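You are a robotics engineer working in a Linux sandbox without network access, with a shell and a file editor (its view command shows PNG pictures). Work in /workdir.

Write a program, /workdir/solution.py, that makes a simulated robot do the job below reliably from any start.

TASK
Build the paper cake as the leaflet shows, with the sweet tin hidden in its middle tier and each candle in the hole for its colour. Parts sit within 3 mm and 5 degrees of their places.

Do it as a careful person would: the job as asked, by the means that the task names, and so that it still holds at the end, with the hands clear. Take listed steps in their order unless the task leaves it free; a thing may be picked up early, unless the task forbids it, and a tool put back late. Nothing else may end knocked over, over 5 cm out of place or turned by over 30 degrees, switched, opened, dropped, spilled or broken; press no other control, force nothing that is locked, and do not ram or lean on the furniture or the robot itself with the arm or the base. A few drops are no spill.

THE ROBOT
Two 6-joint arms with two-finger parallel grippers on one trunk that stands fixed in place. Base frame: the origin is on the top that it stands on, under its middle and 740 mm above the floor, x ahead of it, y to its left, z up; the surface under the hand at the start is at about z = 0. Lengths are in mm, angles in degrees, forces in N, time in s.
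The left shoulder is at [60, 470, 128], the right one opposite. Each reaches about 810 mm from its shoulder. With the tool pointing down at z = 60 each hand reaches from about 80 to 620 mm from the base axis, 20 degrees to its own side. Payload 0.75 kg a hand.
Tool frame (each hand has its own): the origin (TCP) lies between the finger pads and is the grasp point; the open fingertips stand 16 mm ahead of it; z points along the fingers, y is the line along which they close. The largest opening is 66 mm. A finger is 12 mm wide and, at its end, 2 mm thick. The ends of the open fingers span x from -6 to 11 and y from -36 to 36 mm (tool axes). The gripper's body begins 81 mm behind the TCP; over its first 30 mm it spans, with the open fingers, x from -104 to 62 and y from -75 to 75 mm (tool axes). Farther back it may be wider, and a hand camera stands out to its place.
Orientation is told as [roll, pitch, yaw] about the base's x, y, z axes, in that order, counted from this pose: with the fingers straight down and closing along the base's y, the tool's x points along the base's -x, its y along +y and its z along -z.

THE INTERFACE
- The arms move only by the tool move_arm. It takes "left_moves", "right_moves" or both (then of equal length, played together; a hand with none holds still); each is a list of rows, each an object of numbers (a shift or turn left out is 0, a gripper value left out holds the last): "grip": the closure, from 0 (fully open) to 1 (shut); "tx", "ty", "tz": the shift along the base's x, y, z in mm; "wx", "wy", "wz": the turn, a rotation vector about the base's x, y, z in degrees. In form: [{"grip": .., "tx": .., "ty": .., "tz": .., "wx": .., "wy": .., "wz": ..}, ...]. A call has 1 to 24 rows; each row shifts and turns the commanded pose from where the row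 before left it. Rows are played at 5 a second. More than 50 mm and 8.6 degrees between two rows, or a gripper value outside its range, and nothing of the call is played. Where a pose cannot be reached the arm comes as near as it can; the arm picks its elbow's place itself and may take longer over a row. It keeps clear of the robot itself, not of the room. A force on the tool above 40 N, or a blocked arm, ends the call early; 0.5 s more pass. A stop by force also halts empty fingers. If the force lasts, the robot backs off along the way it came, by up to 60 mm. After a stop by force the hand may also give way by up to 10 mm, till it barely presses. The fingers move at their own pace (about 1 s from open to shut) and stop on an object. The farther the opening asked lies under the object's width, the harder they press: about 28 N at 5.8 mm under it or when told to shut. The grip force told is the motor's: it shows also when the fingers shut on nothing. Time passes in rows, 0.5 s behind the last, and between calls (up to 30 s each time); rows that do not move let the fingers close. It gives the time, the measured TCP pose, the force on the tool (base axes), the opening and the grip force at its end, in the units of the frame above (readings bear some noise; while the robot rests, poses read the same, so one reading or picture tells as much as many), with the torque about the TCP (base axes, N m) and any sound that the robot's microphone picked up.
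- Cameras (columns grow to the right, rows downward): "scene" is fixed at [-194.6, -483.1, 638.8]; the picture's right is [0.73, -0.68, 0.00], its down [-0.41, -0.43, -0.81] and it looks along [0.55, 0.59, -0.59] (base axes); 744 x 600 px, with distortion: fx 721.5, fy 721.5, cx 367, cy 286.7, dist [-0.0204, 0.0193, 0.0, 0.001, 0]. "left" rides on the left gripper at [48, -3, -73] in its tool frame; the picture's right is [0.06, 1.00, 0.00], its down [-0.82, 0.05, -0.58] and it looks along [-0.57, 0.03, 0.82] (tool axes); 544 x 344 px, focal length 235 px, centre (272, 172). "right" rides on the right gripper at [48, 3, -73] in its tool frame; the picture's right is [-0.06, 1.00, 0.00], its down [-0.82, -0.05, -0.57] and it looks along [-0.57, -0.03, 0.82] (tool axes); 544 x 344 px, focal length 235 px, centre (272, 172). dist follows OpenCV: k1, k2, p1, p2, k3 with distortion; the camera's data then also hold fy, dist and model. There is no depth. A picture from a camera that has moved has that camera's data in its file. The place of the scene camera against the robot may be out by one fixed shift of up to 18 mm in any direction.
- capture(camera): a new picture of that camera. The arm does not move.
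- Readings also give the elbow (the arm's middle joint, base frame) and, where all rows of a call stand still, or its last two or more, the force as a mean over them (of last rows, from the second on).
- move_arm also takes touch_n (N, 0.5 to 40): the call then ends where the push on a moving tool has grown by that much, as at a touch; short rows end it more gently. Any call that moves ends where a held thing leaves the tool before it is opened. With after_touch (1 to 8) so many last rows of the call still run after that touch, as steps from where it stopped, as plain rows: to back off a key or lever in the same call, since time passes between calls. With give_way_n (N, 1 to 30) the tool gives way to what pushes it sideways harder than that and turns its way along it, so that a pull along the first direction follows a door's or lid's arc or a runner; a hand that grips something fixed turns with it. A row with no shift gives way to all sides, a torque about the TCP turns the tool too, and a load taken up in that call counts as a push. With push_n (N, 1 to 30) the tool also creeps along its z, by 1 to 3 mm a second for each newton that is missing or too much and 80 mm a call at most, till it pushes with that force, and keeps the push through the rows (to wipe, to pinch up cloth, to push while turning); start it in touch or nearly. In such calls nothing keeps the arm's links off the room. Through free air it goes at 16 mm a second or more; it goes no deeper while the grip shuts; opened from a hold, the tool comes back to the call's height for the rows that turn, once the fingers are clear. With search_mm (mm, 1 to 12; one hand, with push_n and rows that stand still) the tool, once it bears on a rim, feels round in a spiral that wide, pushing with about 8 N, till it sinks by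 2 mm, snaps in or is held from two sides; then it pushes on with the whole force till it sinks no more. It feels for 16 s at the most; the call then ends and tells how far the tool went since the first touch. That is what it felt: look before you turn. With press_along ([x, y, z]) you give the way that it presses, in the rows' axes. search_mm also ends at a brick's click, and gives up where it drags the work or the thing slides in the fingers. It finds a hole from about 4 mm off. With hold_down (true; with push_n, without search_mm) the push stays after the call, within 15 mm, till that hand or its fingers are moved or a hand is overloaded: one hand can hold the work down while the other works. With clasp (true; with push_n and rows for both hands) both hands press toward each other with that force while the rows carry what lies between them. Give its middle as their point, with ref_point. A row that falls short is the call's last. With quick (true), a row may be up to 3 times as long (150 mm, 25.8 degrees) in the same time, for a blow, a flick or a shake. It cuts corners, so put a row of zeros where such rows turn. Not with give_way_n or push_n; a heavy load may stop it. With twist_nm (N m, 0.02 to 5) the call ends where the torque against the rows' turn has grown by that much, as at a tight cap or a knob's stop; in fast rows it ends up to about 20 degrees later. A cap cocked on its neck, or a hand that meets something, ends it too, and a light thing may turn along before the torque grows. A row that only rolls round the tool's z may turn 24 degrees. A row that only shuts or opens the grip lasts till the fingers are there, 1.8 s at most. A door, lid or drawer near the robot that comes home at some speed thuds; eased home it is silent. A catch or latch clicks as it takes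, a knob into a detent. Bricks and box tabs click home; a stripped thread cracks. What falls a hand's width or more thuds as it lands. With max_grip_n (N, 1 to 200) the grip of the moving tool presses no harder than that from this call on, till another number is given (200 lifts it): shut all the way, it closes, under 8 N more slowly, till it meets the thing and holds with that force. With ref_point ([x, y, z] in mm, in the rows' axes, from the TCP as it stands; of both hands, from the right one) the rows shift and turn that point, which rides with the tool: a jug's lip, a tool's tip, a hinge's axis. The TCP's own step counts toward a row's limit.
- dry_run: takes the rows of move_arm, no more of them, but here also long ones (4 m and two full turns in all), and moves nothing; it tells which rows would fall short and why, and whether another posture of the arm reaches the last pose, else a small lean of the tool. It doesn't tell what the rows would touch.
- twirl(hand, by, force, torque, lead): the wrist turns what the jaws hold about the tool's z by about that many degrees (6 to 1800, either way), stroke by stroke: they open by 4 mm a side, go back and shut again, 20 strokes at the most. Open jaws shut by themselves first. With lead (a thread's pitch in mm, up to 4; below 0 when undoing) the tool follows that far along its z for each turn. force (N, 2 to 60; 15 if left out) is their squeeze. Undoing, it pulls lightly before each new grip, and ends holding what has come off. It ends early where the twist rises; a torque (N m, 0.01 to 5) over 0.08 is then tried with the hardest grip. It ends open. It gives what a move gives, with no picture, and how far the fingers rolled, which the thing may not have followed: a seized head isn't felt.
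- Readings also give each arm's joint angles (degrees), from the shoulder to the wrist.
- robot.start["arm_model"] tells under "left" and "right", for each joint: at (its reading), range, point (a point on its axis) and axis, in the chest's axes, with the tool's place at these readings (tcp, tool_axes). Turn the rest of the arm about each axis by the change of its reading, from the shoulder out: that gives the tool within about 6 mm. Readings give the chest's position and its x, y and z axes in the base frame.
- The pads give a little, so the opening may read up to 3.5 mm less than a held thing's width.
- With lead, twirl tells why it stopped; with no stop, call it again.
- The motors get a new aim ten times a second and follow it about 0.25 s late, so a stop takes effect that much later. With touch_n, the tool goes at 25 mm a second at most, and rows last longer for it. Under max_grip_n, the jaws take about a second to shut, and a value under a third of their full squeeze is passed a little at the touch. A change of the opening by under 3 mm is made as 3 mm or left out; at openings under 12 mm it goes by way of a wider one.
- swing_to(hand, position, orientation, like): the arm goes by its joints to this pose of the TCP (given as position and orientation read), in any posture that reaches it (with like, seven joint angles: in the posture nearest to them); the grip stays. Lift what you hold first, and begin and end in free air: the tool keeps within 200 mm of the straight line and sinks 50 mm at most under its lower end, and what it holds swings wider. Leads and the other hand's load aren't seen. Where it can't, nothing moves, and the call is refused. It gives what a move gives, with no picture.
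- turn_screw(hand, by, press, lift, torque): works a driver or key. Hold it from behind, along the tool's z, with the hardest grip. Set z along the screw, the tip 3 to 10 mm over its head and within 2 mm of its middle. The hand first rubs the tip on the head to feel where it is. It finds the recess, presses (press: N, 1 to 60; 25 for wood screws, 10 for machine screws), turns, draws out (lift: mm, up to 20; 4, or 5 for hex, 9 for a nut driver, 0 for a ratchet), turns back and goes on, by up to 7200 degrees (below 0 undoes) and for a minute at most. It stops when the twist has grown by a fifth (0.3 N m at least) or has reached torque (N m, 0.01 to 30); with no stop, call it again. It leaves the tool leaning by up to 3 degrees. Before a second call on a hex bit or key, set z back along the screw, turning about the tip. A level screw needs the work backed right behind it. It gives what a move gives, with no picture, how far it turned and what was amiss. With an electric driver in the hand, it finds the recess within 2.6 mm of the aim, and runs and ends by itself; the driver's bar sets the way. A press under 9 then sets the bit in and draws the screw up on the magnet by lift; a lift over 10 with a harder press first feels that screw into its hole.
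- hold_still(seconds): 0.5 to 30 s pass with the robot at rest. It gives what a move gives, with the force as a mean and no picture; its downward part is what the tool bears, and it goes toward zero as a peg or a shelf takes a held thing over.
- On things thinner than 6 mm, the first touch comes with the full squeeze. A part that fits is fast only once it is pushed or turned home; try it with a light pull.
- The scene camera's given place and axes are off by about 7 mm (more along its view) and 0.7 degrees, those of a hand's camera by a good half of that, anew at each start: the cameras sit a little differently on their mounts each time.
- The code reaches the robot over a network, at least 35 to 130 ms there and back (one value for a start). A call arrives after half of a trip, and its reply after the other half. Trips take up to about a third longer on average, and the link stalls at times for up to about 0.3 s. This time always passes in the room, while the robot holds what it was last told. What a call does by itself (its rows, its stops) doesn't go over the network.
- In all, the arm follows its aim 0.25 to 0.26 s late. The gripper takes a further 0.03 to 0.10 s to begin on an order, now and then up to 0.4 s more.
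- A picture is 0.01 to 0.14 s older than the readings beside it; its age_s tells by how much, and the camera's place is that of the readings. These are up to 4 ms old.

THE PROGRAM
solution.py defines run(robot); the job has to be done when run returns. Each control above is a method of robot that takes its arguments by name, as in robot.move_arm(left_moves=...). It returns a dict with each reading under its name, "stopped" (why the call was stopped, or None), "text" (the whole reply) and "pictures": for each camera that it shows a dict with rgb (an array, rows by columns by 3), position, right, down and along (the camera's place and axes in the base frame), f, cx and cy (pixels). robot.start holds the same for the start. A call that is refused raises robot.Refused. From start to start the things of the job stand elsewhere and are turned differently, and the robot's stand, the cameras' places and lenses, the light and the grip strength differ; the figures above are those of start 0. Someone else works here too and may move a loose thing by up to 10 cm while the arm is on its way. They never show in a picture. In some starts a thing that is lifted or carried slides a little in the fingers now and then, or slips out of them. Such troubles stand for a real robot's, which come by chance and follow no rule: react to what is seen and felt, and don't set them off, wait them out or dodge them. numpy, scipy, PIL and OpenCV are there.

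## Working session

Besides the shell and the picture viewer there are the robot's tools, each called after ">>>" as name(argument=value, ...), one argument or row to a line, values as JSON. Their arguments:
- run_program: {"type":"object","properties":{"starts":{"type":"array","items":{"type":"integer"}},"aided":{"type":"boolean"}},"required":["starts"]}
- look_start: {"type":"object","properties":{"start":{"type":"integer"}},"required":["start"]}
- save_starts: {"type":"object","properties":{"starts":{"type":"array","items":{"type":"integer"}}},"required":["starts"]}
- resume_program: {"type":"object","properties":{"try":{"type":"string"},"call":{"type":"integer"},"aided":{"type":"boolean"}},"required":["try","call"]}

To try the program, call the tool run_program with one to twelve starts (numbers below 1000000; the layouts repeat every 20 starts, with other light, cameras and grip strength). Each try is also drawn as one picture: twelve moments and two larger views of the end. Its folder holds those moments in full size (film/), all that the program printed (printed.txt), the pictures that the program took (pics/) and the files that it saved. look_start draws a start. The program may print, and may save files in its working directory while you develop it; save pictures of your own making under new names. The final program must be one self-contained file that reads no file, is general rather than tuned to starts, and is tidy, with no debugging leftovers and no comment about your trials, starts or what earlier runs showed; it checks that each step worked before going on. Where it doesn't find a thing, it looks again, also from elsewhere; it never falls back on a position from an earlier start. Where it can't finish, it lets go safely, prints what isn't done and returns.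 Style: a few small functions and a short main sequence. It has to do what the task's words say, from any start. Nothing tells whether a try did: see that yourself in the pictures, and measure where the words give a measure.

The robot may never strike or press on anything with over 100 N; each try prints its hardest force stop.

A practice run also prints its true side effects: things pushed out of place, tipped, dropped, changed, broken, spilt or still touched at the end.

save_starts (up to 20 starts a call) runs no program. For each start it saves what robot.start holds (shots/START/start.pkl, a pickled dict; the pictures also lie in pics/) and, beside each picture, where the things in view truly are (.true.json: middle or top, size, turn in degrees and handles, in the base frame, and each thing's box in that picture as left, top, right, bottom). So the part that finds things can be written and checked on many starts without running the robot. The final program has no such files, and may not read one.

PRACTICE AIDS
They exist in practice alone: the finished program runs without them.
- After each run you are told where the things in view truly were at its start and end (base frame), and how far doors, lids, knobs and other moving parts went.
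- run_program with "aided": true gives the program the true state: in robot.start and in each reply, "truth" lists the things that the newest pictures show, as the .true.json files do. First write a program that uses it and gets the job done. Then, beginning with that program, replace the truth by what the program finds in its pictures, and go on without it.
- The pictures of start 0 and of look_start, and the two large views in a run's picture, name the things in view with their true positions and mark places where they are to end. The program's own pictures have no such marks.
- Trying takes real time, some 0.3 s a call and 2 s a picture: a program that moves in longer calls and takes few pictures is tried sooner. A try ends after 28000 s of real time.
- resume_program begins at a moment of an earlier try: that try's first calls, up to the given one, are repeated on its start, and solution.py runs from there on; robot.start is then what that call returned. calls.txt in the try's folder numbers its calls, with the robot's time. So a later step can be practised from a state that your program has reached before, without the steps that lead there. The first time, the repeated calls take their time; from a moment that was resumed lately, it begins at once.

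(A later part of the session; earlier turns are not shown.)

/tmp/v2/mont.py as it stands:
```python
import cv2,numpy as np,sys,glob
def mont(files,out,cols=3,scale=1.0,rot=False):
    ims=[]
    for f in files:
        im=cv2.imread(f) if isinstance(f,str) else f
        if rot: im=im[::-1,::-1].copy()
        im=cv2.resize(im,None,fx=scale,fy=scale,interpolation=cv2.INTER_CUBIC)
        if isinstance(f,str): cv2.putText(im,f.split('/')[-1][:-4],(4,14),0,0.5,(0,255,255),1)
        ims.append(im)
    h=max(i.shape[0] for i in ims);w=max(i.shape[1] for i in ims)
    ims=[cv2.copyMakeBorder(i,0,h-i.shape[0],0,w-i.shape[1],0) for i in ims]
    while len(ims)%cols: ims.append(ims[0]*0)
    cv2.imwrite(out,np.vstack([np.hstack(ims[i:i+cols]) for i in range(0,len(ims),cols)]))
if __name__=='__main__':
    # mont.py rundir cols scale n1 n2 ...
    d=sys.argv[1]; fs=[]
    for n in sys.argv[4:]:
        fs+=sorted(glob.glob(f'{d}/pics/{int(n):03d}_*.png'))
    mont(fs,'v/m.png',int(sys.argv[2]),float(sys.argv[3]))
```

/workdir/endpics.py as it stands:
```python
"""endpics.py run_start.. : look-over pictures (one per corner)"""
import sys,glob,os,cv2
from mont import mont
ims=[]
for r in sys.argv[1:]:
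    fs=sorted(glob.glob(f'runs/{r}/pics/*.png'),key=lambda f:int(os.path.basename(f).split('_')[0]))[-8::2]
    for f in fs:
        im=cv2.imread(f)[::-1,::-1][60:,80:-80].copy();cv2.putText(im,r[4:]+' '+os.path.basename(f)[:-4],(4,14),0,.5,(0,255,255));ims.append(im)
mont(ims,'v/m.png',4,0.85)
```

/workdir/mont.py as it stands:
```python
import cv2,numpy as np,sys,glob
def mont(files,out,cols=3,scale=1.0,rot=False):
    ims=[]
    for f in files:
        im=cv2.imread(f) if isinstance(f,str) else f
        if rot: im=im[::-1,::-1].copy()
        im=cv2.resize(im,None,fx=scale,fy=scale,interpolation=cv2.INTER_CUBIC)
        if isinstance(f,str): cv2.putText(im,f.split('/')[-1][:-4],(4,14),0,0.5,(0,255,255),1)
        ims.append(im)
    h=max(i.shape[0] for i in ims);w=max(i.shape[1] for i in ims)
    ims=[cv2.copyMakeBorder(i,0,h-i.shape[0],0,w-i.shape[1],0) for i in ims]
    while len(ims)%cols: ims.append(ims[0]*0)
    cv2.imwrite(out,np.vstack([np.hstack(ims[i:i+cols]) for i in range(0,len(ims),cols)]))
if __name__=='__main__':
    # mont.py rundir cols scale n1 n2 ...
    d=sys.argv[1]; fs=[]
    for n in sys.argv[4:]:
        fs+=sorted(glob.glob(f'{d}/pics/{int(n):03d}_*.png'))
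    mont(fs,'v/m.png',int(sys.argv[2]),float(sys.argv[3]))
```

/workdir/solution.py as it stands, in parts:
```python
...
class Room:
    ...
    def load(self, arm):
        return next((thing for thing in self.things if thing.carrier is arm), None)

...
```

>>> run_program(
  starts=[48,49,50,51,52,53,54,55,56,57,65,66],
)

```text
start 48: the program ran to its end; ended at 3216 s after 1335 calls; force stops 0; side effects: none; picture: runs/033_start48/film.png
truly, at the start (base frame, mm): paper cake base middle [344.0, 50.0, 34.0], turned -4.0 degrees; middle tier drum middle [420.0, 245.0, 29.0], turned -97.0 degrees; sweet tin middle [451.0, 336.0, 17.0], turned 171.0 degrees; tier lid middle [287.0, 263.0, 20.0], turned -97.0 degrees; top tier middle [303.0, 378.0, 27.0], turned -97.0 degrees; star topper middle [450.0, -296.0, 45.0], turned -90.0 degrees; red paper candle middle [450.0, -188.0, 46.0], turned -90.0 degrees; orange paper candle middle [365.0, -242.0, 46.0], turned -90.0 degrees; yellow paper candle middle [365.0, -134.0, 46.0], turned -90.0 degrees; green paper candle middle [450.0, -242.0, 46.0], turned -90.0 degrees; blue paper candle middle [365.0, -296.0, 46.0], turned -90.0 degrees; purple paper candle middle [450.0, -134.0, 46.0], turned -90.0 degrees; pink paper candle middle [365.0, -188.0, 46.0], turned -90.0 degrees; paper rose middle [187.0, -157.0, 12.0], turned 164.0 degrees; paper rose middle [291.0, -344.0, 12.0], turned 23.0 degrees; paper rose middle [251.0, -180.0, 19.0], turned 25.0 degrees
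truly, at the end (base frame, mm): paper cake base middle [341.0, 55.0, 34.0], turned -3.0 degrees; middle tier drum middle [341.0, 55.0, 81.0], turned -46.0 degrees; tier lid middle [340.0, 55.0, 107.0], turned 149.0 degrees; top tier middle [340.0, 55.0, 124.0], turned -89.0 degrees; star topper middle [340.0, 55.0, 163.0], turned 177.0 degrees; red paper candle middle [282.0, 26.0, 83.0], turned -32.0 degrees; orange paper candle middle [277.0, 70.0, 83.0], turned -147.0 degrees; yellow paper candle middle [302.0, 108.0, 83.0], turned -117.0 degrees; green paper candle middle [345.0, 121.0, 83.0], turned -74.0 degrees; blue paper candle middle [387.0, 103.0, 83.0], turned -144.0 degrees; purple paper candle middle [407.0, 62.0, 83.0], turned -74.0 degrees; pink paper candle middle [396.0, 19.0, 83.0], turned 1.0 degrees; paper rose middle [416.0, -30.0, 17.0], turned -168.0 degrees; paper rose middle [426.0, 130.0, 17.0], turned -30.0 degrees; paper rose middle [266.0, 140.0, 17.0], turned -62.0 degrees; paper rose middle [256.0, -20.0, 17.0], turned 92.0 degrees

start 49: the program ran to its end; ended at 3056 s after 1292 calls; force stops 0; side effects: none; picture: runs/033_start49/film.png
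truly, at the start (base frame, mm): paper cake base middle [324.0, -26.0, 34.0], turned -5.0 degrees; middle tier drum middle [383.0, 213.0, 29.0], turned -95.0 degrees; sweet tin middle [429.0, 404.0, 9.0], turned 56.0 degrees; tier lid middle [250.0, 226.0, 20.0], turned -95.0 degrees; top tier middle [262.0, 318.0, 27.0], turned -95.0 degrees; star topper middle [397.0, -360.0, 45.0], turned -91.0 degrees; red paper candle middle [399.0, -252.0, 46.0], turned -91.0 degrees; orange paper candle middle [313.0, -305.0, 46.0], turned -91.0 degrees; yellow paper candle middle [314.0, -197.0, 46.0], turned -91.0 degrees; green paper candle middle [398.0, -306.0, 46.0], turned -91.0 degrees; blue paper candle middle [312.0, -359.0, 46.0], turned -91.0 degrees; purple paper candle middle [399.0, -198.0, 46.0], turned -91.0 degrees; pink paper candle middle [314.0, -251.0, 46.0], turned -91.0 degrees; paper rose middle [135.0, -221.0, 12.0], turned 110.0 degrees; paper rose middle [146.0, -148.0, 12.0], turned 91.0 degrees; paper rose middle [286.0, -266.0, 20.0], turned 159.0 degrees
truly, at the end (base frame, mm): paper cake base middle [322.0, -22.0, 34.0], turned -4.0 degrees; middle tier drum middle [323.0, -22.0, 81.0], turned 128.0 degrees; tier lid middle [323.0, -22.0, 107.0], turned -160.0 degrees; top tier middle [322.0, -22.0, 124.0], turned 54.0 degrees; star topper middle [322.0, -22.0, 163.0], turned -3.0 degrees; red paper candle middle [263.0, -50.0, 83.0], turned -25.0 degrees; orange paper candle middle [259.0, -5.0, 83.0], turned 51.0 degrees; yellow paper candle middle [284.0, 31.0, 83.0], turned -79.0 degrees; green paper candle middle [328.0, 44.0, 83.0], turned -146.0 degrees; blue paper candle middle [369.0, 25.0, 83.0], turned 139.0 degrees; purple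 paper candle middle [388.0, -15.0, 83.0], turned -50.0 degrees; paper rose middle [236.0, -95.0, 17.0], turned -57.0 degrees; paper rose middle [249.0, 63.0, 17.0], turned 131.0 degrees; paper rose middle [408.0, 52.0, 17.0], turned 130.0 degrees; candle tray middle [312.0, -278.0, 11.0], turned -91.0 degrees; tier tray middle [320.0, 271.0, 8.0], turned -95.0 degrees

start 50: the program ran to its end; ended at 2964 s after 1228 calls; force stops 0; side effects: none; picture: runs/033_start50/film.png
truly, at the start (base frame, mm): paper cake base middle [310.0, 63.0, 34.0], turned -95.0 degrees; middle tier drum middle [383.0, 253.0, 29.0], turned -90.0 degrees; sweet tin middle [418.0, 338.0, 17.0], turned 89.0 degrees; tier lid middle [249.0, 253.0, 20.0], turned -90.0 degrees; top tier middle [250.0, 370.0, 27.0], turned -90.0 degrees; star topper middle [400.0, -296.0, 45.0], turned -90.0 degrees; red paper candle middle [400.0, -188.0, 46.0], turned -90.0 degrees; orange paper candle middle [315.0, -242.0, 46.0], turned -90.0 degrees; yellow paper candle middle [315.0, -134.0, 46.0], turned -90.0 degrees; green paper candle middle [400.0, -242.0, 46.0], turned -90.0 degrees; blue paper candle middle [315.0, -296.0, 46.0], turned -90.0 degrees; purple paper candle middle [400.0, -134.0, 46.0], turned -90.0 degrees; pink paper candle middle [315.0, -188.0, 46.0], turned -90.0 degrees; paper rose middle [165.0, -85.0, 12.0], turned 82.0 degrees; paper rose middle [203.0, -148.0, 19.0], turned -130.0 degrees; paper rose middle [156.0, -170.0, 12.0], turned -10.0 degrees
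truly, at the end (base frame, mm): paper cake base middle [312.0, 61.0, 34.0], turned -95.0 degrees; middle tier drum middle [312.0, 61.0, 81.0], turned -180.0 degrees; tier lid middle [312.0, 61.0, 107.0], turned 44.0 degrees; top tier middle [312.0, 62.0, 124.0], turned 69.0 degrees; star topper middle [312.0, 62.0, 163.0], turned 86.0 degrees; red paper candle middle [284.0, 121.0, 83.0], turned 90.0 degrees; orange paper candle middle [328.0, 125.0, 83.0], turned 86.0 degrees; yellow paper candle middle [366.0, 99.0, 83.0], turned 148.0 degrees; green paper candle middle [377.0, 55.0, 83.0], turned -77.0 degrees; purple paper candle middle [318.0, -5.0, 83.0], turned -4.0 degrees; pink paper candle middle [274.0, 7.0, 83.0], turned 127.0 degrees; paper rose middle [239.0, 147.0, 17.0], turned -93.0 degrees; paper rose middle [226.0, -11.0, 17.0], turned -122.0 degrees; tier tray middle [315.0, 305.0, 8.0], turned -90.0 degrees; candle tray middle [312.0, -216.0, 11.0], turned -90.0 degrees

start 51: the program ran to its end; ended at 2855 s after 1192 calls; force stops 0; side effects: none; picture: runs/033_start51/film.png
truly, at the start (base frame, mm): paper cake base middle [375.0, 48.0, 34.0], turned -93.0 degrees; middle tier drum middle [420.0, 247.0, 29.0], turned -87.0 degrees; sweet tin middle [395.0, 342.0, 17.0], turned 170.0 degrees; tier lid middle [286.0, 240.0, 20.0], turned -87.0 degrees; top tier middle [307.0, 357.0, 27.0], turned -2.0 degrees; star topper middle [450.0, -296.0, 45.0], turned -90.0 degrees; red paper candle middle [450.0, -188.0, 46.0], turned -90.0 degrees; orange paper candle middle [365.0, -242.0, 46.0], turned -90.0 degrees; yellow paper candle middle [365.0, -134.0, 46.0], turned -90.0 degrees; green paper candle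 middle [450.0, -242.0, 46.0], turned -90.0 degrees; blue paper candle middle [365.0, -296.0, 46.0], turned -90.0 degrees; purple paper candle middle [450.0, -134.0, 46.0], turned -90.0 degrees; pink paper candle middle [365.0, -188.0, 46.0], turned -90.0 degrees; paper rose middle [254.0, -166.0, 19.0], turned -164.0 degrees; paper rose middle [190.0, -203.0, 12.0], turned -99.0 degrees; paper rose middle [283.0, -322.0, 22.0], turned 123.0 degrees
truly, at the end (base frame, mm): paper cake base middle [377.0, 47.0, 34.0], turned -93.0 degrees; middle tier drum middle [377.0, 47.0, 81.0], turned -133.0 degrees; tier lid middle [377.0, 48.0, 107.0], turned -50.0 degrees; top tier middle [376.0, 48.0, 124.0], turned -133.0 degrees; star topper middle [376.0, 48.0, 163.0], turned -93.0 degrees; red paper candle middle [347.0, 106.0, 83.0], turned -169.0 degrees; orange paper candle middle [392.0, 111.0, 83.0], turned 18.0 degrees; yellow paper candle middle [430.0, 86.0, 83.0], turned -165.0 degrees; green paper candle middle [443.0, 44.0, 83.0], turned -74.0 degrees; blue paper candle middle [425.0, 2.0, 83.0], turned -180.0 degrees; purple paper candle middle [385.0, -18.0, 83.0], turned -118.0 degrees; pink paper candle middle [341.0, -8.0, 83.0], turned -71.0 degrees; paper rose middle [301.0, 131.0, 17.0], turned -59.0 degrees; paper rose middle [461.0, 122.0, 17.0], turned -66.0 degrees; paper rose middle [293.0, -29.0, 17.0], turned -122.0 degrees; paper rose middle [452.0, -37.0, 17.0], turned -109.0 degrees

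start 52: the program ran to its end; ended at 2907 s after 1191 calls; force stops 0; side effects: none; picture: runs/033_start52/film.png
truly, at the start (base frame, mm): paper cake base middle [377.0, 43.0, 34.0], turned -171.0 degrees; middle tier drum middle [430.0, 262.0, 29.0], turned 22.0 degrees; sweet tin middle [442.0, 367.0, 17.0], turned -101.0 degrees; tier lid middle [286.0, 278.0, 20.0], turned -101.0 degrees; top tier middle [310.0, 393.0, 27.0], turned -101.0 degrees; star topper middle [450.0, -296.0, 45.0], turned -90.0 degrees; red paper candle middle [450.0, -188.0, 46.0], turned -90.0 degrees; orange paper candle middle [365.0, -242.0, 46.0], turned -90.0 degrees; yellow paper candle middle [365.0, -134.0, 46.0], turned -90.0 degrees; green paper candle middle [450.0, -242.0, 46.0], turned -90.0 degrees; blue paper candle middle [365.0, -296.0, 46.0], turned -90.0 degrees; purple paper candle middle [450.0, -134.0, 46.0], turned -90.0 degrees; pink paper candle middle [365.0, -188.0, 46.0], turned -90.0 degrees; paper rose middle [211.0, -196.0, 12.0], turned -93.0 degrees; paper rose middle [254.0, -235.0, 19.0], turned 102.0 degrees; paper rose middle [339.0, -126.0, 20.0], turned -73.0 degrees
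truly, at the end (base frame, mm): paper cake base middle [378.0, 44.0, 34.0], turned -171.0 degrees; middle tier drum middle [377.0, 44.0, 81.0], turned -131.0 degrees; tier lid middle [377.0, 44.0, 107.0], turned 115.0 degrees; top tier middle [377.0, 44.0, 124.0], turned -12.0 degrees; star topper middle [378.0, 44.0, 163.0], turned -169.0 degrees; red paper candle middle [429.0, 86.0, 83.0], turned -10.0 degrees; orange paper candle middle [444.0, 43.0, 83.0], turned 10.0 degrees; green paper candle middle [389.0, -21.0, 83.0], turned 91.0 degrees; blue paper candle middle [344.0, -13.0, 83.0], turned 173.0 degrees; purple paper candle middle [316.0, 23.0, 83.0], turned -43.0 degrees; pink paper candle middle [316.0, 67.0, 83.0], turned -43.0 degrees; paper rose middle [312.0, -48.0, 17.0], turned 130.0 degrees; paper rose middle [286.0, 110.0, 17.0], turned 122.0 degrees; paper rose middle [445.0, 136.0, 17.0], turned -66.0 degrees; paper rose middle [470.0, -22.0, 17.0], turned -6.0 degrees; tier tray middle [361.0, 316.0, 8.0], turned -101.0 degrees

start 53: the program ran to its end; ended at 3169 s after 1343 calls; force stops 0; side effects: none; picture: runs/033_start53/film.png
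truly, at the start (base frame, mm): paper cake base middle [380.0, 45.0, 34.0], turned -90.0 degrees; middle tier drum middle [421.0, 240.0, 29.0], turned -95.0 degrees; sweet tin middle [430.0, 373.0, 17.0], turned 79.0 degrees; tier lid middle [287.0, 250.0, 20.0], turned -95.0 degrees; top tier middle [319.0, 383.0, 27.0], turned 176.0 degrees; star topper middle [450.0, -296.0, 45.0], turned -90.0 degrees; red paper candle middle [450.0, -188.0, 46.0], turned -90.0 degrees; orange paper candle middle [365.0, -242.0, 46.0], turned -90.0 degrees; yellow paper candle middle [365.0, -134.0, 46.0], turned -90.0 degrees; green paper candle middle [450.0, -242.0, 46.0], turned -90.0 degrees; blue paper candle middle [365.0, -296.0, 46.0], turned -90.0 degrees; purple paper candle middle [450.0, -134.0, 46.0], turned -90.0 degrees; pink paper candle middle [365.0, -188.0, 46.0], turned -90.0 degrees; paper rose middle [297.0, -322.0, 22.0], turned -158.0 degrees; paper rose middle [267.0, -79.0, 13.0], turned -1.0 degrees; paper rose middle [254.0, -177.0, 19.0], turned 83.0 degrees
truly, at the end (base frame, mm): paper cake base middle [380.0, 49.0, 34.0], turned -89.0 degrees; middle tier drum middle [381.0, 49.0, 81.0], turned -10.0 degrees; tier lid middle [381.0, 49.0, 107.0], turned 7.0 degrees; top tier middle [382.0, 49.0, 124.0], turned 82.0 degrees; star topper middle [382.0, 49.0, 163.0], turned -90.0 degrees; red paper candle middle [347.0, 106.0, 83.0], turned 120.0 degrees; orange paper candle middle [391.0, 114.0, 83.0], turned -62.0 degrees; green paper candle middle [446.0, 50.0, 83.0], turned -74.0 degrees; blue paper candle middle [431.0, 7.0, 83.0], turned -88.0 degrees; purple paper candle middle [393.0, -15.0, 83.0], turned 37.0 degrees; pink paper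 candle middle [348.0, -8.0, 83.0], turned -8.0 degrees; paper rose middle [461.0, -30.0, 17.0], turned 149.0 degrees; paper rose middle [300.0, 128.0, 17.0], turned -133.0 degrees; paper rose middle [302.0, -32.0, 17.0], turned -120.0 degrees; tier tray middle [357.0, 297.0, 8.0], turned -95.0 degrees; candle tray middle [363.0, -216.0, 11.0], turned -90.0 degrees

start 54: the program ran to its end; ended at 2845 s after 1203 calls; force stops 0; side effects: none; picture: runs/033_start54/film.png
truly, at the start (base frame, mm): paper cake base middle [357.0, 48.0, 34.0], turned 173.0 degrees; middle tier drum middle [433.0, 253.0, 29.0], turned -90.0 degrees; sweet tin middle [416.0, 355.0, 17.0], turned -123.0 degrees; tier lid middle [299.0, 253.0, 20.0], turned -90.0 degrees; top tier middle [300.0, 370.0, 27.0], turned -90.0 degrees; star topper middle [458.0, -306.0, 45.0], turned -88.0 degrees; red paper candle middle [454.0, -198.0, 46.0], turned -88.0 degrees; orange paper candle middle [371.0, -254.0, 46.0], turned -88.0 degrees; yellow paper candle middle [368.0, -146.0, 46.0], turned -88.0 degrees; green paper candle middle [456.0, -252.0, 46.0], turned -88.0 degrees; blue paper candle middle [373.0, -308.0, 46.0], turned -88.0 degrees; purple paper candle middle [453.0, -144.0, 46.0], turned -88.0 degrees; pink paper candle middle [369.0, -200.0, 46.0], turned -88.0 degrees; paper rose middle [265.0, -123.0, 22.0], turned 5.0 degrees; paper rose middle [222.0, -180.0, 12.0], turned 107.0 degrees; paper rose middle [202.0, -86.0, 12.0], turned 93.0 degrees
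truly, at the end (base frame, mm): paper cake base middle [359.0, 49.0, 34.0], turned 172.0 degrees; middle tier drum middle [359.0, 49.0, 81.0], turned -4.0 degrees; tier lid middle [358.0, 50.0, 107.0], turned -119.0 degrees; top tier middle [358.0, 50.0, 124.0], turned -12.0 degrees; star topper middle [358.0, 50.0, 163.0], turned 173.0 degrees; red paper candle middle [420.0, 74.0, 83.0], turned 10.0 degrees; orange paper candle middle [422.0, 29.0, 83.0], turned -144.0 degrees; yellow paper candle middle [394.0, -6.0, 83.0], turned 78.0 degrees; green paper candle middle [350.0, -16.0, 83.0], turned -132.0 degrees; blue paper candle middle [310.0, 5.0, 83.0], turned -146.0 degrees; purple paper candle middle [293.0, 47.0, 83.0], turned -3.0 degrees; pink paper candle middle [307.0, 89.0, 83.0], turned -63.0 degrees; paper rose middle [290.0, 139.0, 17.0], turned -5.0 degrees; paper rose middle [269.0, -19.0, 17.0], turned -10.0 degrees; paper rose middle [449.0, 117.0, 17.0], turned -115.0 degrees; tier tray middle [365.0, 305.0, 8.0], turned -90.0 degrees

start 55: the program ran to its end; ended at 2952 s after 1285 calls; force stops 0; side effects: none; picture: runs/033_start55/film.png
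truly, at the start (base frame, mm): paper cake base middle [395.0, 52.0, 34.0], turned -91.0 degrees; middle tier drum middle [444.0, 270.0, 29.0], turned 100.0 degrees; sweet tin middle [420.0, 393.0, 17.0], turned 51.0 degrees; tier lid middle [299.0, 253.0, 20.0], turned -90.0 degrees; top tier middle [300.0, 370.0, 27.0], turned -90.0 degrees; star topper middle [450.0, -315.0, 45.0], turned -93.0 degrees; red paper candle middle [457.0, -207.0, 46.0], turned -93.0 degrees; orange paper candle middle [368.0, -256.0, 46.0], turned -93.0 degrees; yellow paper candle middle [375.0, -148.0, 46.0], turned -93.0 degrees; green paper candle middle [453.0, -261.0, 46.0], turned -93.0 degrees; blue paper candle middle [365.0, -310.0, 46.0], turned -93.0 degrees; purple paper candle middle [460.0, -153.0, 46.0], turned -93.0 degrees; pink paper candle middle [372.0, -202.0, 46.0], turned -93.0 degrees; paper rose middle [192.0, -114.0, 12.0], turned -157.0 degrees; paper rose middle [256.0, -75.0, 13.0], turned -1.0 degrees; paper rose middle [184.0, -176.0, 12.0], turned -20.0 degrees
truly, at the end (base frame, mm): paper cake base middle [395.0, 54.0, 34.0], turned -90.0 degrees; middle tier drum middle [395.0, 54.0, 81.0], turned 102.0 degrees; tier lid middle [395.0, 55.0, 107.0], turned 89.0 degrees; top tier middle [396.0, 55.0, 124.0], turned 54.0 degrees; star topper middle [396.0, 55.0, 163.0], turned -91.0 degrees; red paper candle middle [362.0, 112.0, 83.0], turned -178.0 degrees; orange paper candle middle [407.0, 119.0, 83.0], turned -12.0 degrees; yellow paper candle middle [446.0, 96.0, 83.0], turned -174.0 degrees; green paper candle middle [461.0, 54.0, 83.0], turned -98.0 degrees; blue paper candle middle [445.0, 12.0, 83.0], turned -78.0 degrees; purple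 paper candle middle [406.0, -11.0, 83.0], turned 42.0 degrees; pink paper candle middle [362.0, -3.0, 83.0], turned 119.0 degrees; paper rose middle [315.0, -25.0, 17.0], turned 135.0 degrees; paper rose middle [476.0, 134.0, 17.0], turned -149.0 degrees; paper rose middle [316.0, 135.0, 17.0], turned 92.0 degrees; paper rose middle [474.0, -26.0, 17.0], turned 76.0 degrees

start 56: the program ran to its end; ended at 3082 s after 1322 calls; force stops 0; side effects: none; picture: runs/033_start56/film.png
truly, at the start (base frame, mm): paper cake base middle [342.0, 10.0, 34.0], turned -98.0 degrees; middle tier drum middle [382.0, 210.0, 29.0], turned -93.0 degrees; sweet tin middle [349.0, 339.0, 17.0], turned -28.0 degrees; tier lid middle [248.0, 218.0, 20.0], turned -93.0 degrees; top tier middle [256.0, 335.0, 27.0], turned -93.0 degrees; star topper middle [409.0, -364.0, 45.0], turned -93.0 degrees; red paper candle middle [415.0, -256.0, 46.0], turned -93.0 degrees; orange paper candle middle [327.0, -305.0, 46.0], turned -93.0 degrees; yellow paper candle middle [333.0, -198.0, 46.0], turned -93.0 degrees; green paper candle middle [412.0, -310.0, 46.0], turned -93.0 degrees; blue paper candle middle [324.0, -359.0, 46.0], turned -93.0 degrees; purple paper candle middle [418.0, -202.0, 46.0], turned -93.0 degrees; pink paper candle middle [330.0, -251.0, 46.0], turned -93.0 degrees; paper rose middle [148.0, -141.0, 12.0], turned 39.0 degrees; paper rose middle [131.0, -195.0, 12.0], turned 163.0 degrees; paper rose middle [152.0, -247.0, 12.0], turned 132.0 degrees
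truly, at the end (base frame, mm): paper cake base middle [343.0, 12.0, 34.0], turned -98.0 degrees; middle tier drum middle [343.0, 11.0, 81.0], turned -132.0 degrees; tier lid middle [343.0, 11.0, 107.0], turned 147.0 degrees; top tier middle [343.0, 11.0, 124.0], turned -137.0 degrees; star topper middle [343.0, 11.0, 163.0], turned -99.0 degrees; red paper candle middle [319.0, 73.0, 83.0], turned 87.0 degrees; orange paper candle middle [364.0, 74.0, 83.0], turned -11.0 degrees; yellow paper candle middle [399.0, 46.0, 83.0], turned -170.0 degrees; green paper candle middle [408.0, 2.0, 83.0], turned -73.0 degrees; blue paper candle middle [387.0, -38.0, 83.0], turned 154.0 degrees; purple paper candle middle [345.0, -55.0, 83.0], turned -52.0 degrees; pink paper candle middle [302.0, -41.0, 83.0], turned -29.0 degrees; paper rose middle [253.0, -56.0, 17.0], turned -166.0 degrees; paper rose middle [410.0, -79.0, 17.0], turned 69.0 degrees; paper rose middle [434.0, 79.0, 17.0], turned 29.0 degrees; paper rose middle [275.0, 102.0, 17.0], turned 142.0 degrees

start 57: the program ran to its end; ended at 3151 s after 1307 calls; force stops 0; side effects: none; picture: runs/033_start57/film.png
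truly, at the start (base frame, mm): paper cake base middle [368.0, -13.0, 34.0], turned -89.0 degrees; middle tier drum middle [427.0, 196.0, 29.0], turned -95.0 degrees; sweet tin middle [426.0, 337.0, 17.0], turned -51.0 degrees; tier lid middle [293.0, 207.0, 20.0], turned -95.0 degrees; top tier middle [323.0, 301.0, 27.0], turned 101.0 degrees; star topper middle [450.0, -346.0, 45.0], turned -90.0 degrees; red paper candle middle [450.0, -238.0, 46.0], turned -90.0 degrees; orange paper candle middle [365.0, -292.0, 46.0], turned -90.0 degrees; yellow paper candle middle [365.0, -184.0, 46.0], turned -90.0 degrees; green paper candle middle [450.0, -292.0, 46.0], turned -90.0 degrees; blue paper candle middle [365.0, -346.0, 46.0], turned -90.0 degrees; purple paper candle middle [450.0, -184.0, 46.0], turned -90.0 degrees; pink paper candle middle [365.0, -238.0, 46.0], turned -90.0 degrees; paper rose middle [196.0, -199.0, 12.0], turned 62.0 degrees; paper rose middle [202.0, -122.0, 12.0], turned -87.0 degrees; paper rose middle [253.0, -251.0, 20.0], turned -111.0 degrees
truly, at the end (base frame, mm): paper cake base middle [368.0, -12.0, 34.0], turned -90.0 degrees; middle tier drum middle [369.0, -12.0, 81.0], turned -25.0 degrees; tier lid middle [369.0, -12.0, 107.0], turned 7.0 degrees; top tier middle [369.0, -12.0, 124.0], turned 70.0 degrees; star topper middle [369.0, -12.0, 163.0], turned 91.0 degrees; red paper candle middle [335.0, 44.0, 83.0], turned -8.0 degrees; orange paper candle middle [379.0, 53.0, 83.0], turned 177.0 degrees; yellow paper candle middle [419.0, 30.0, 83.0], turned -150.0 degrees; green paper candle middle [435.0, -12.0, 83.0], turned -25.0 degrees; purple paper candle middle [381.0, -77.0, 83.0], turned 128.0 degrees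; pink paper candle middle [336.0, -70.0, 83.0], turned -28.0 degrees; paper rose middle [289.0, -93.0, 17.0], turned 142.0 degrees; paper rose middle [448.0, 68.0, 17.0], turned 136.0 degrees; paper rose middle [288.0, 67.0, 17.0], turned -93.0 degrees; candle tray middle [364.0, -265.0, 11.0], turned -90.0 degrees; tier tray middle [363.0, 254.0, 8.0], turned -95.0 degrees

start 65: the program ran to its end; ended at 3007 s after 1291 calls; force stops 0; side effects: none; picture: runs/033_start65/film.png
truly, at the start (base frame, mm): paper cake base middle [324.0, -21.0, 34.0], turned -87.0 degrees; middle tier drum middle [373.0, 202.0, 29.0], turned -103.0 degrees; sweet tin middle [387.0, 294.0, 17.0], turned -125.0 degrees; tier lid middle [242.0, 232.0, 20.0], turned -103.0 degrees; top tier middle [270.0, 346.0, 27.0], turned -103.0 degrees; star topper middle [423.0, -346.0, 45.0], turned -85.0 degrees; red paper candle middle [413.0, -239.0, 46.0], turned -85.0 degrees; orange paper candle middle [333.0, -300.0, 46.0], turned -85.0 degrees; yellow paper candle middle [323.0, -193.0, 46.0], turned -85.0 degrees; green paper candle middle [418.0, -292.0, 46.0], turned -85.0 degrees; blue paper candle middle [338.0, -354.0, 46.0], turned -85.0 degrees; purple paper candle middle [408.0, -185.0, 46.0], turned -85.0 degrees; pink paper candle middle [328.0, -246.0, 46.0], turned -85.0 degrees; paper rose middle [136.0, -169.0, 12.0], turned 25.0 degrees; paper rose middle [216.0, -261.0, 20.0], turned 128.0 degrees; paper rose middle [248.0, -308.0, 23.0], turned -85.0 degrees
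truly, at the end (base frame, mm): paper cake base middle [327.0, -22.0, 34.0], turned -87.0 degrees; middle tier drum middle [327.0, -22.0, 81.0], turned -27.0 degrees; tier lid middle [327.0, -22.0, 107.0], turned -165.0 degrees; top tier middle [327.0, -22.0, 124.0], turned -116.0 degrees; star topper middle [327.0, -23.0, 163.0], turned -88.0 degrees; red paper candle middle [291.0, 33.0, 83.0], turned -122.0 degrees; orange paper candle middle [335.0, 43.0, 83.0], turned 98.0 degrees; yellow paper candle middle [375.0, 23.0, 83.0], turned -159.0 degrees; green paper candle middle [393.0, -19.0, 83.0], turned -28.0 degrees; purple paper candle middle [342.0, -86.0, 83.0], turned 132.0 degrees; pink paper candle middle [297.0, -81.0, 83.0], turned -24.0 degrees; paper rose middle [243.0, 53.0, 17.0], turned 63.0 degrees; paper rose middle [402.0, 62.0, 17.0], turned 113.0 degrees; paper rose middle [252.0, -106.0, 17.0], turned -143.0 degrees; candle tray middle [330.0, -274.0, 11.0], turned -85.0 degrees; tier tray middle [318.0, 268.0, 8.0], turned -103.0 degrees

start 66: the program ran to its end; ended at 2995 s after 1261 calls; force stops 0; side effects: none; picture: runs/033_start66/film.png
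truly, at the start (base frame, mm): paper cake base middle [407.0, 45.0, 34.0], turned -98.0 degrees; middle tier drum middle [433.0, 253.0, 29.0], turned -90.0 degrees; sweet tin middle [398.0, 389.0, 17.0], turned 135.0 degrees; tier lid middle [299.0, 253.0, 20.0], turned -90.0 degrees; top tier middle [300.0, 370.0, 27.0], turned -90.0 degrees; star topper middle [442.0, -311.0, 45.0], turned -94.0 degrees; red paper candle middle [449.0, -203.0, 46.0], turned -94.0 degrees; orange paper candle middle [361.0, -252.0, 46.0], turned -94.0 degrees; yellow paper candle middle [368.0, -144.0, 46.0], turned -94.0 degrees; green paper candle middle [446.0, -257.0, 46.0], turned -94.0 degrees; blue paper candle middle [358.0, -306.0, 46.0], turned -94.0 degrees; purple paper candle middle [452.0, -149.0, 46.0], turned -94.0 degrees; pink paper candle middle [364.0, -198.0, 46.0], turned -94.0 degrees; paper rose middle [247.0, -82.0, 13.0], turned -180.0 degrees; paper rose middle [253.0, -174.0, 19.0], turned -24.0 degrees; paper rose middle [191.0, -184.0, 12.0], turned -88.0 degrees
truly, at the end (base frame, mm): paper cake base middle [403.0, 57.0, 34.0], turned -99.0 degrees; middle tier drum middle [403.0, 57.0, 81.0], turned -125.0 degrees; tier lid middle [403.0, 58.0, 107.0], turned 162.0 degrees; top tier middle [403.0, 57.0, 124.0], turned -27.0 degrees; star topper middle [402.0, 57.0, 163.0], turned -99.0 degrees; red paper candle middle [380.0, 118.0, 83.0], turned -65.0 degrees; orange paper candle middle [425.0, 119.0, 83.0], turned 96.0 degrees; yellow paper candle middle [460.0, 90.0, 83.0], turned -154.0 degrees; green paper candle middle [468.0, 46.0, 83.0], turned -103.0 degrees; blue paper candle middle [446.0, 7.0, 83.0], turned 57.0 degrees; purple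 paper candle middle [404.0, -9.0, 83.0], turned -85.0 degrees; pink paper candle middle [361.0, 6.0, 83.0], turned -8.0 degrees; paper rose middle [496.0, 122.0, 17.0], turned -38.0 degrees; paper rose middle [311.0, -9.0, 17.0], turned 79.0 degrees; paper rose middle [468.0, -36.0, 17.0], turned -127.0 degrees; paper rose middle [338.0, 149.0, 17.0], turned 126.0 degrees
```

```bash
cd /workdir; sed -i 's/0.85)/float(os.environ.get("S",0.85)))/' endpics.py; S=0.72 python endpics.py 033_start49 033_start50 033_start52 033_start53 033_start54 033_start57 033_start65; python - <<'E'
import glob,os,cv2,re
from mont import mont
ims=[]
for r in sorted(glob.glob('runs/033_start*')):
    fs=sorted(glob.glob(r+'/pics/*.png'),key=lambda f:int(os.path.basename(f).split('_')[0]))
    s=''.join(os.path.basename(f).split('_')[1][0] for f in fs)
    print(r[-2:],s[-20:],end=' | ')
    k=[m.end() for m in re.finditer('lrrl',s) if m.start()>50][1]   # after the drum was measured in the hand
    im=cv2.imread(fs[k])[::-1,::-1][60:,80:-80].copy();cv2.putText(im,r[-7:]+' '+os.path.basename(fs[k])[:-4],(4,14),0,.5,(0,255,255));ims.append(im)
mont(ims,'v/tin.png',4,0.8)
E
```

```text
48 rrrrrrllrrrrllllrrrr | 49 rrrrrrllrrrrllllrrrr | 50 rrrrrrllrrrrrrllllrr | 51 rrrrrrllrrrrrrllllrr | 52 rrrrrrllrrrrrrrrllll | 53 llrllrrrrrrllllrrrrr | 54 rrrrrrllrrrrrrrrllll | 55 rrrrrrllrrrrrrllllrr | 56 rrrrrrllrrrrrrllllrr | 57 rrrrrrllrrrrrrllllrr | 65 rrrrrrllrrrrrrllllrr | 66 rrrrrrllrrrrrrllllrr | 
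```

View /workdir/v/m.png

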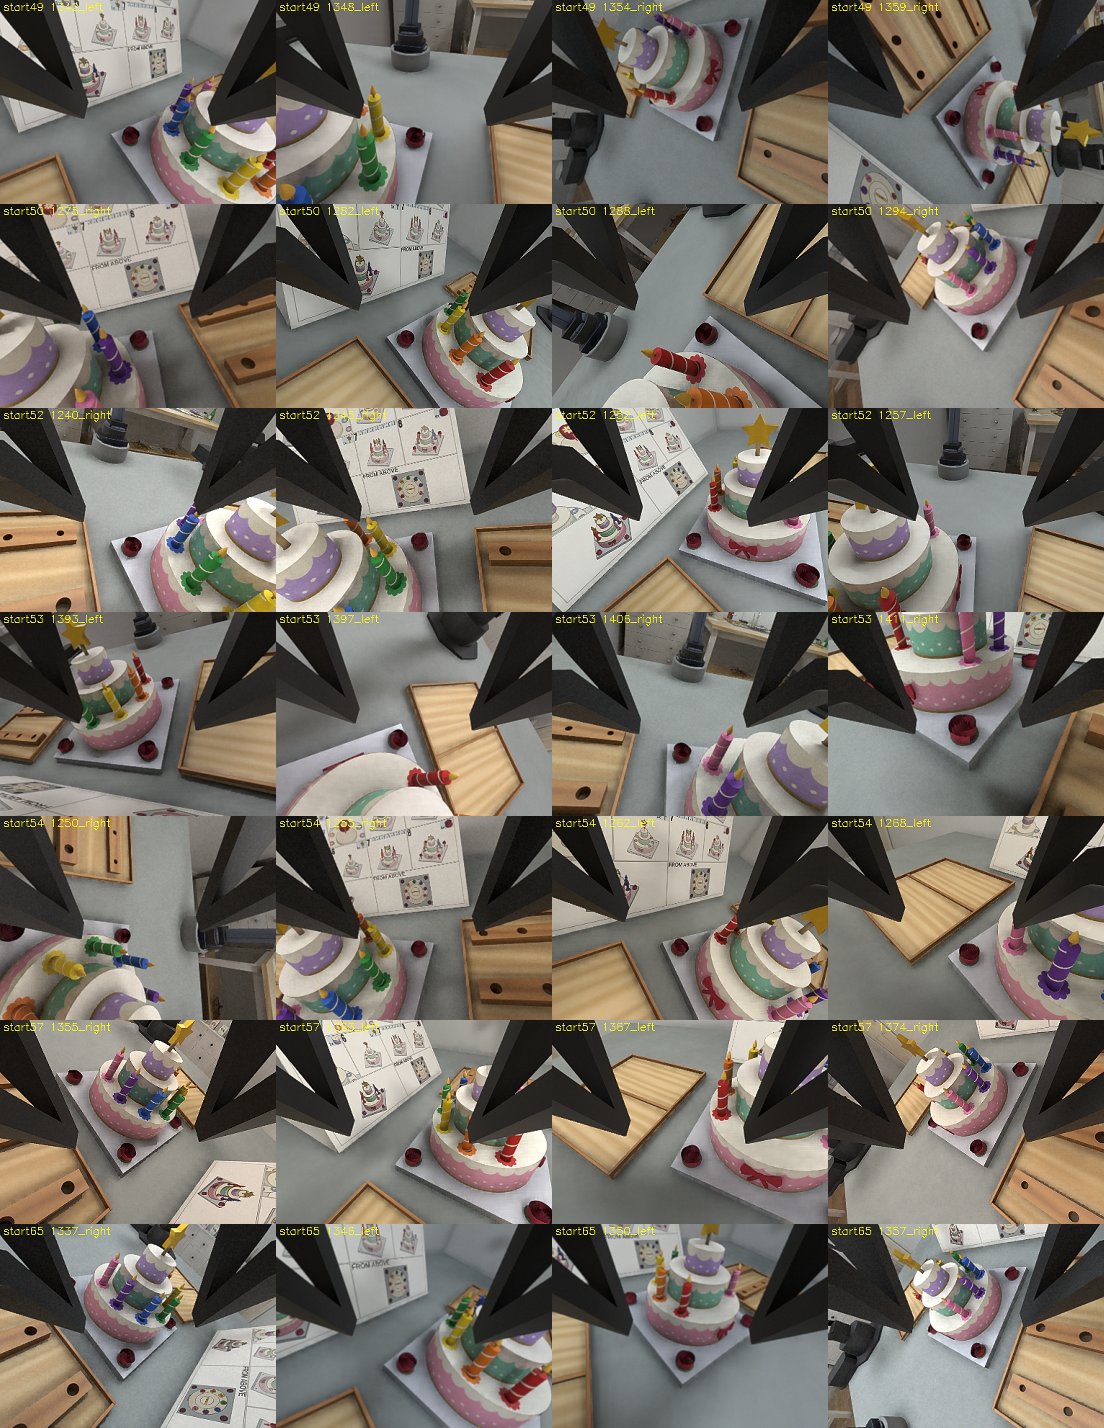

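View /workdir/v/tin.png

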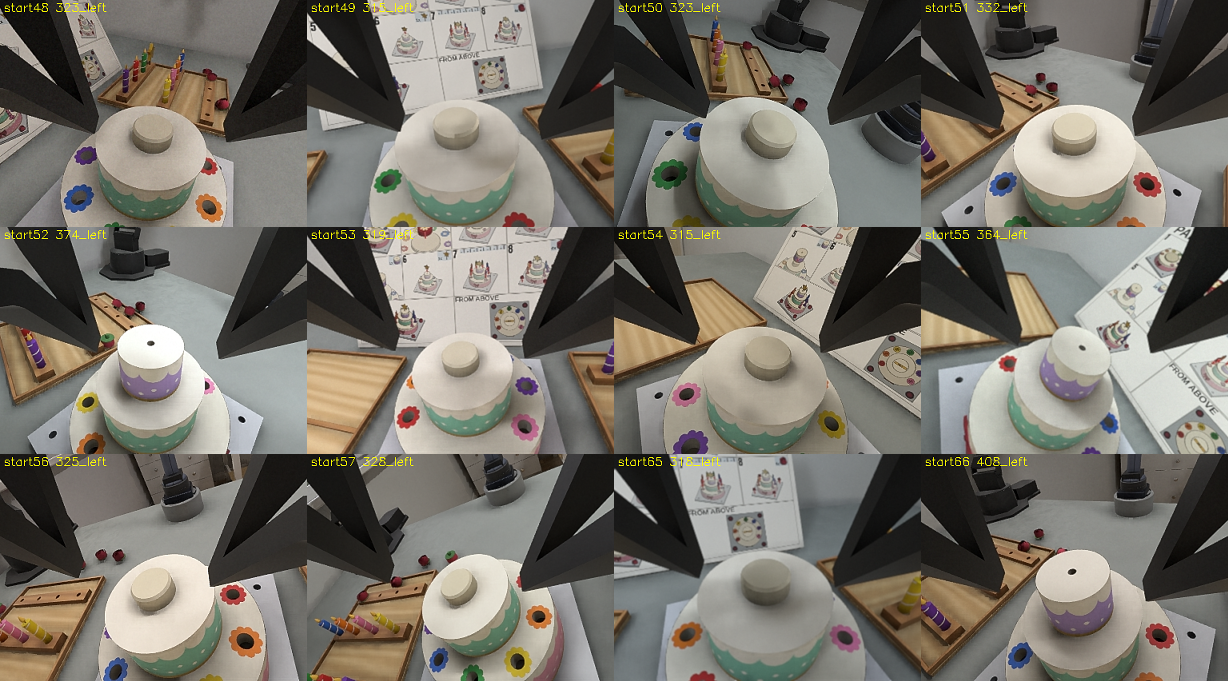

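```bash
cd /workdir && python - <<'E'
import glob,os,cv2,re,json
from mont import mont
ims=[]
for r in sorted(glob.glob('runs/033_start*')):
    fs=sorted(glob.glob(r+'/pics/*.png'),key=lambda f:int(os.path.basename(f).split('_')[0]))
    s=''.join(os.path.basename(f).split('_')[1][0] for f in fs)
    k=[m.end() for m in re.finditer('lrrl',s) if m.start()>50][1]-(20 if r[-2:] in('52','55','66') else 10)
    f=min(fs[k:k+3],key=lambda f:json.load(open(f[:-3]+'json'))['along'][2])
    im=cv2.imread(f)[::-1,::-1][90:,110:-110].copy();cv2.putText(im,r[-7:]+' '+os.path.basename(f)[:-4],(4,14),0,.5,(0,255,255));ims.append(im)
mont(ims,'v/tin.png',6,0.65)
E
cmp solution.py old/solution_v3.py && echo same; sed -n '354p;1186p' solution.py | wc -c
```

```text
same
264
```

View /workdir/v/tin.png

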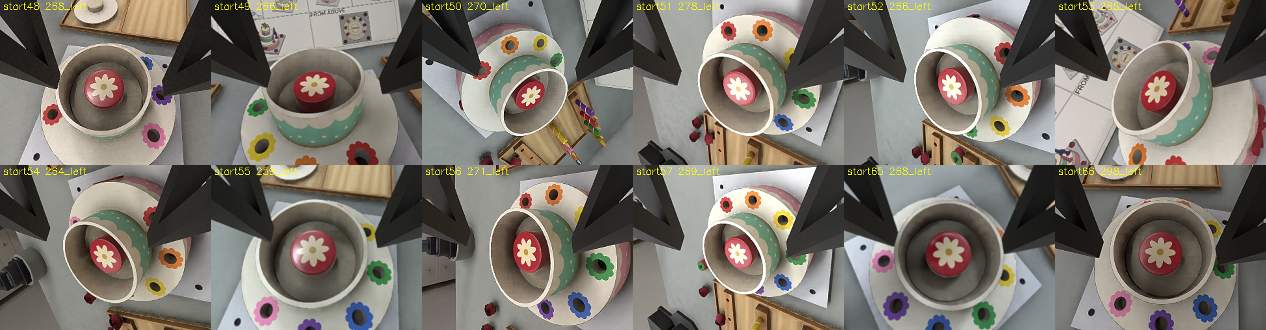

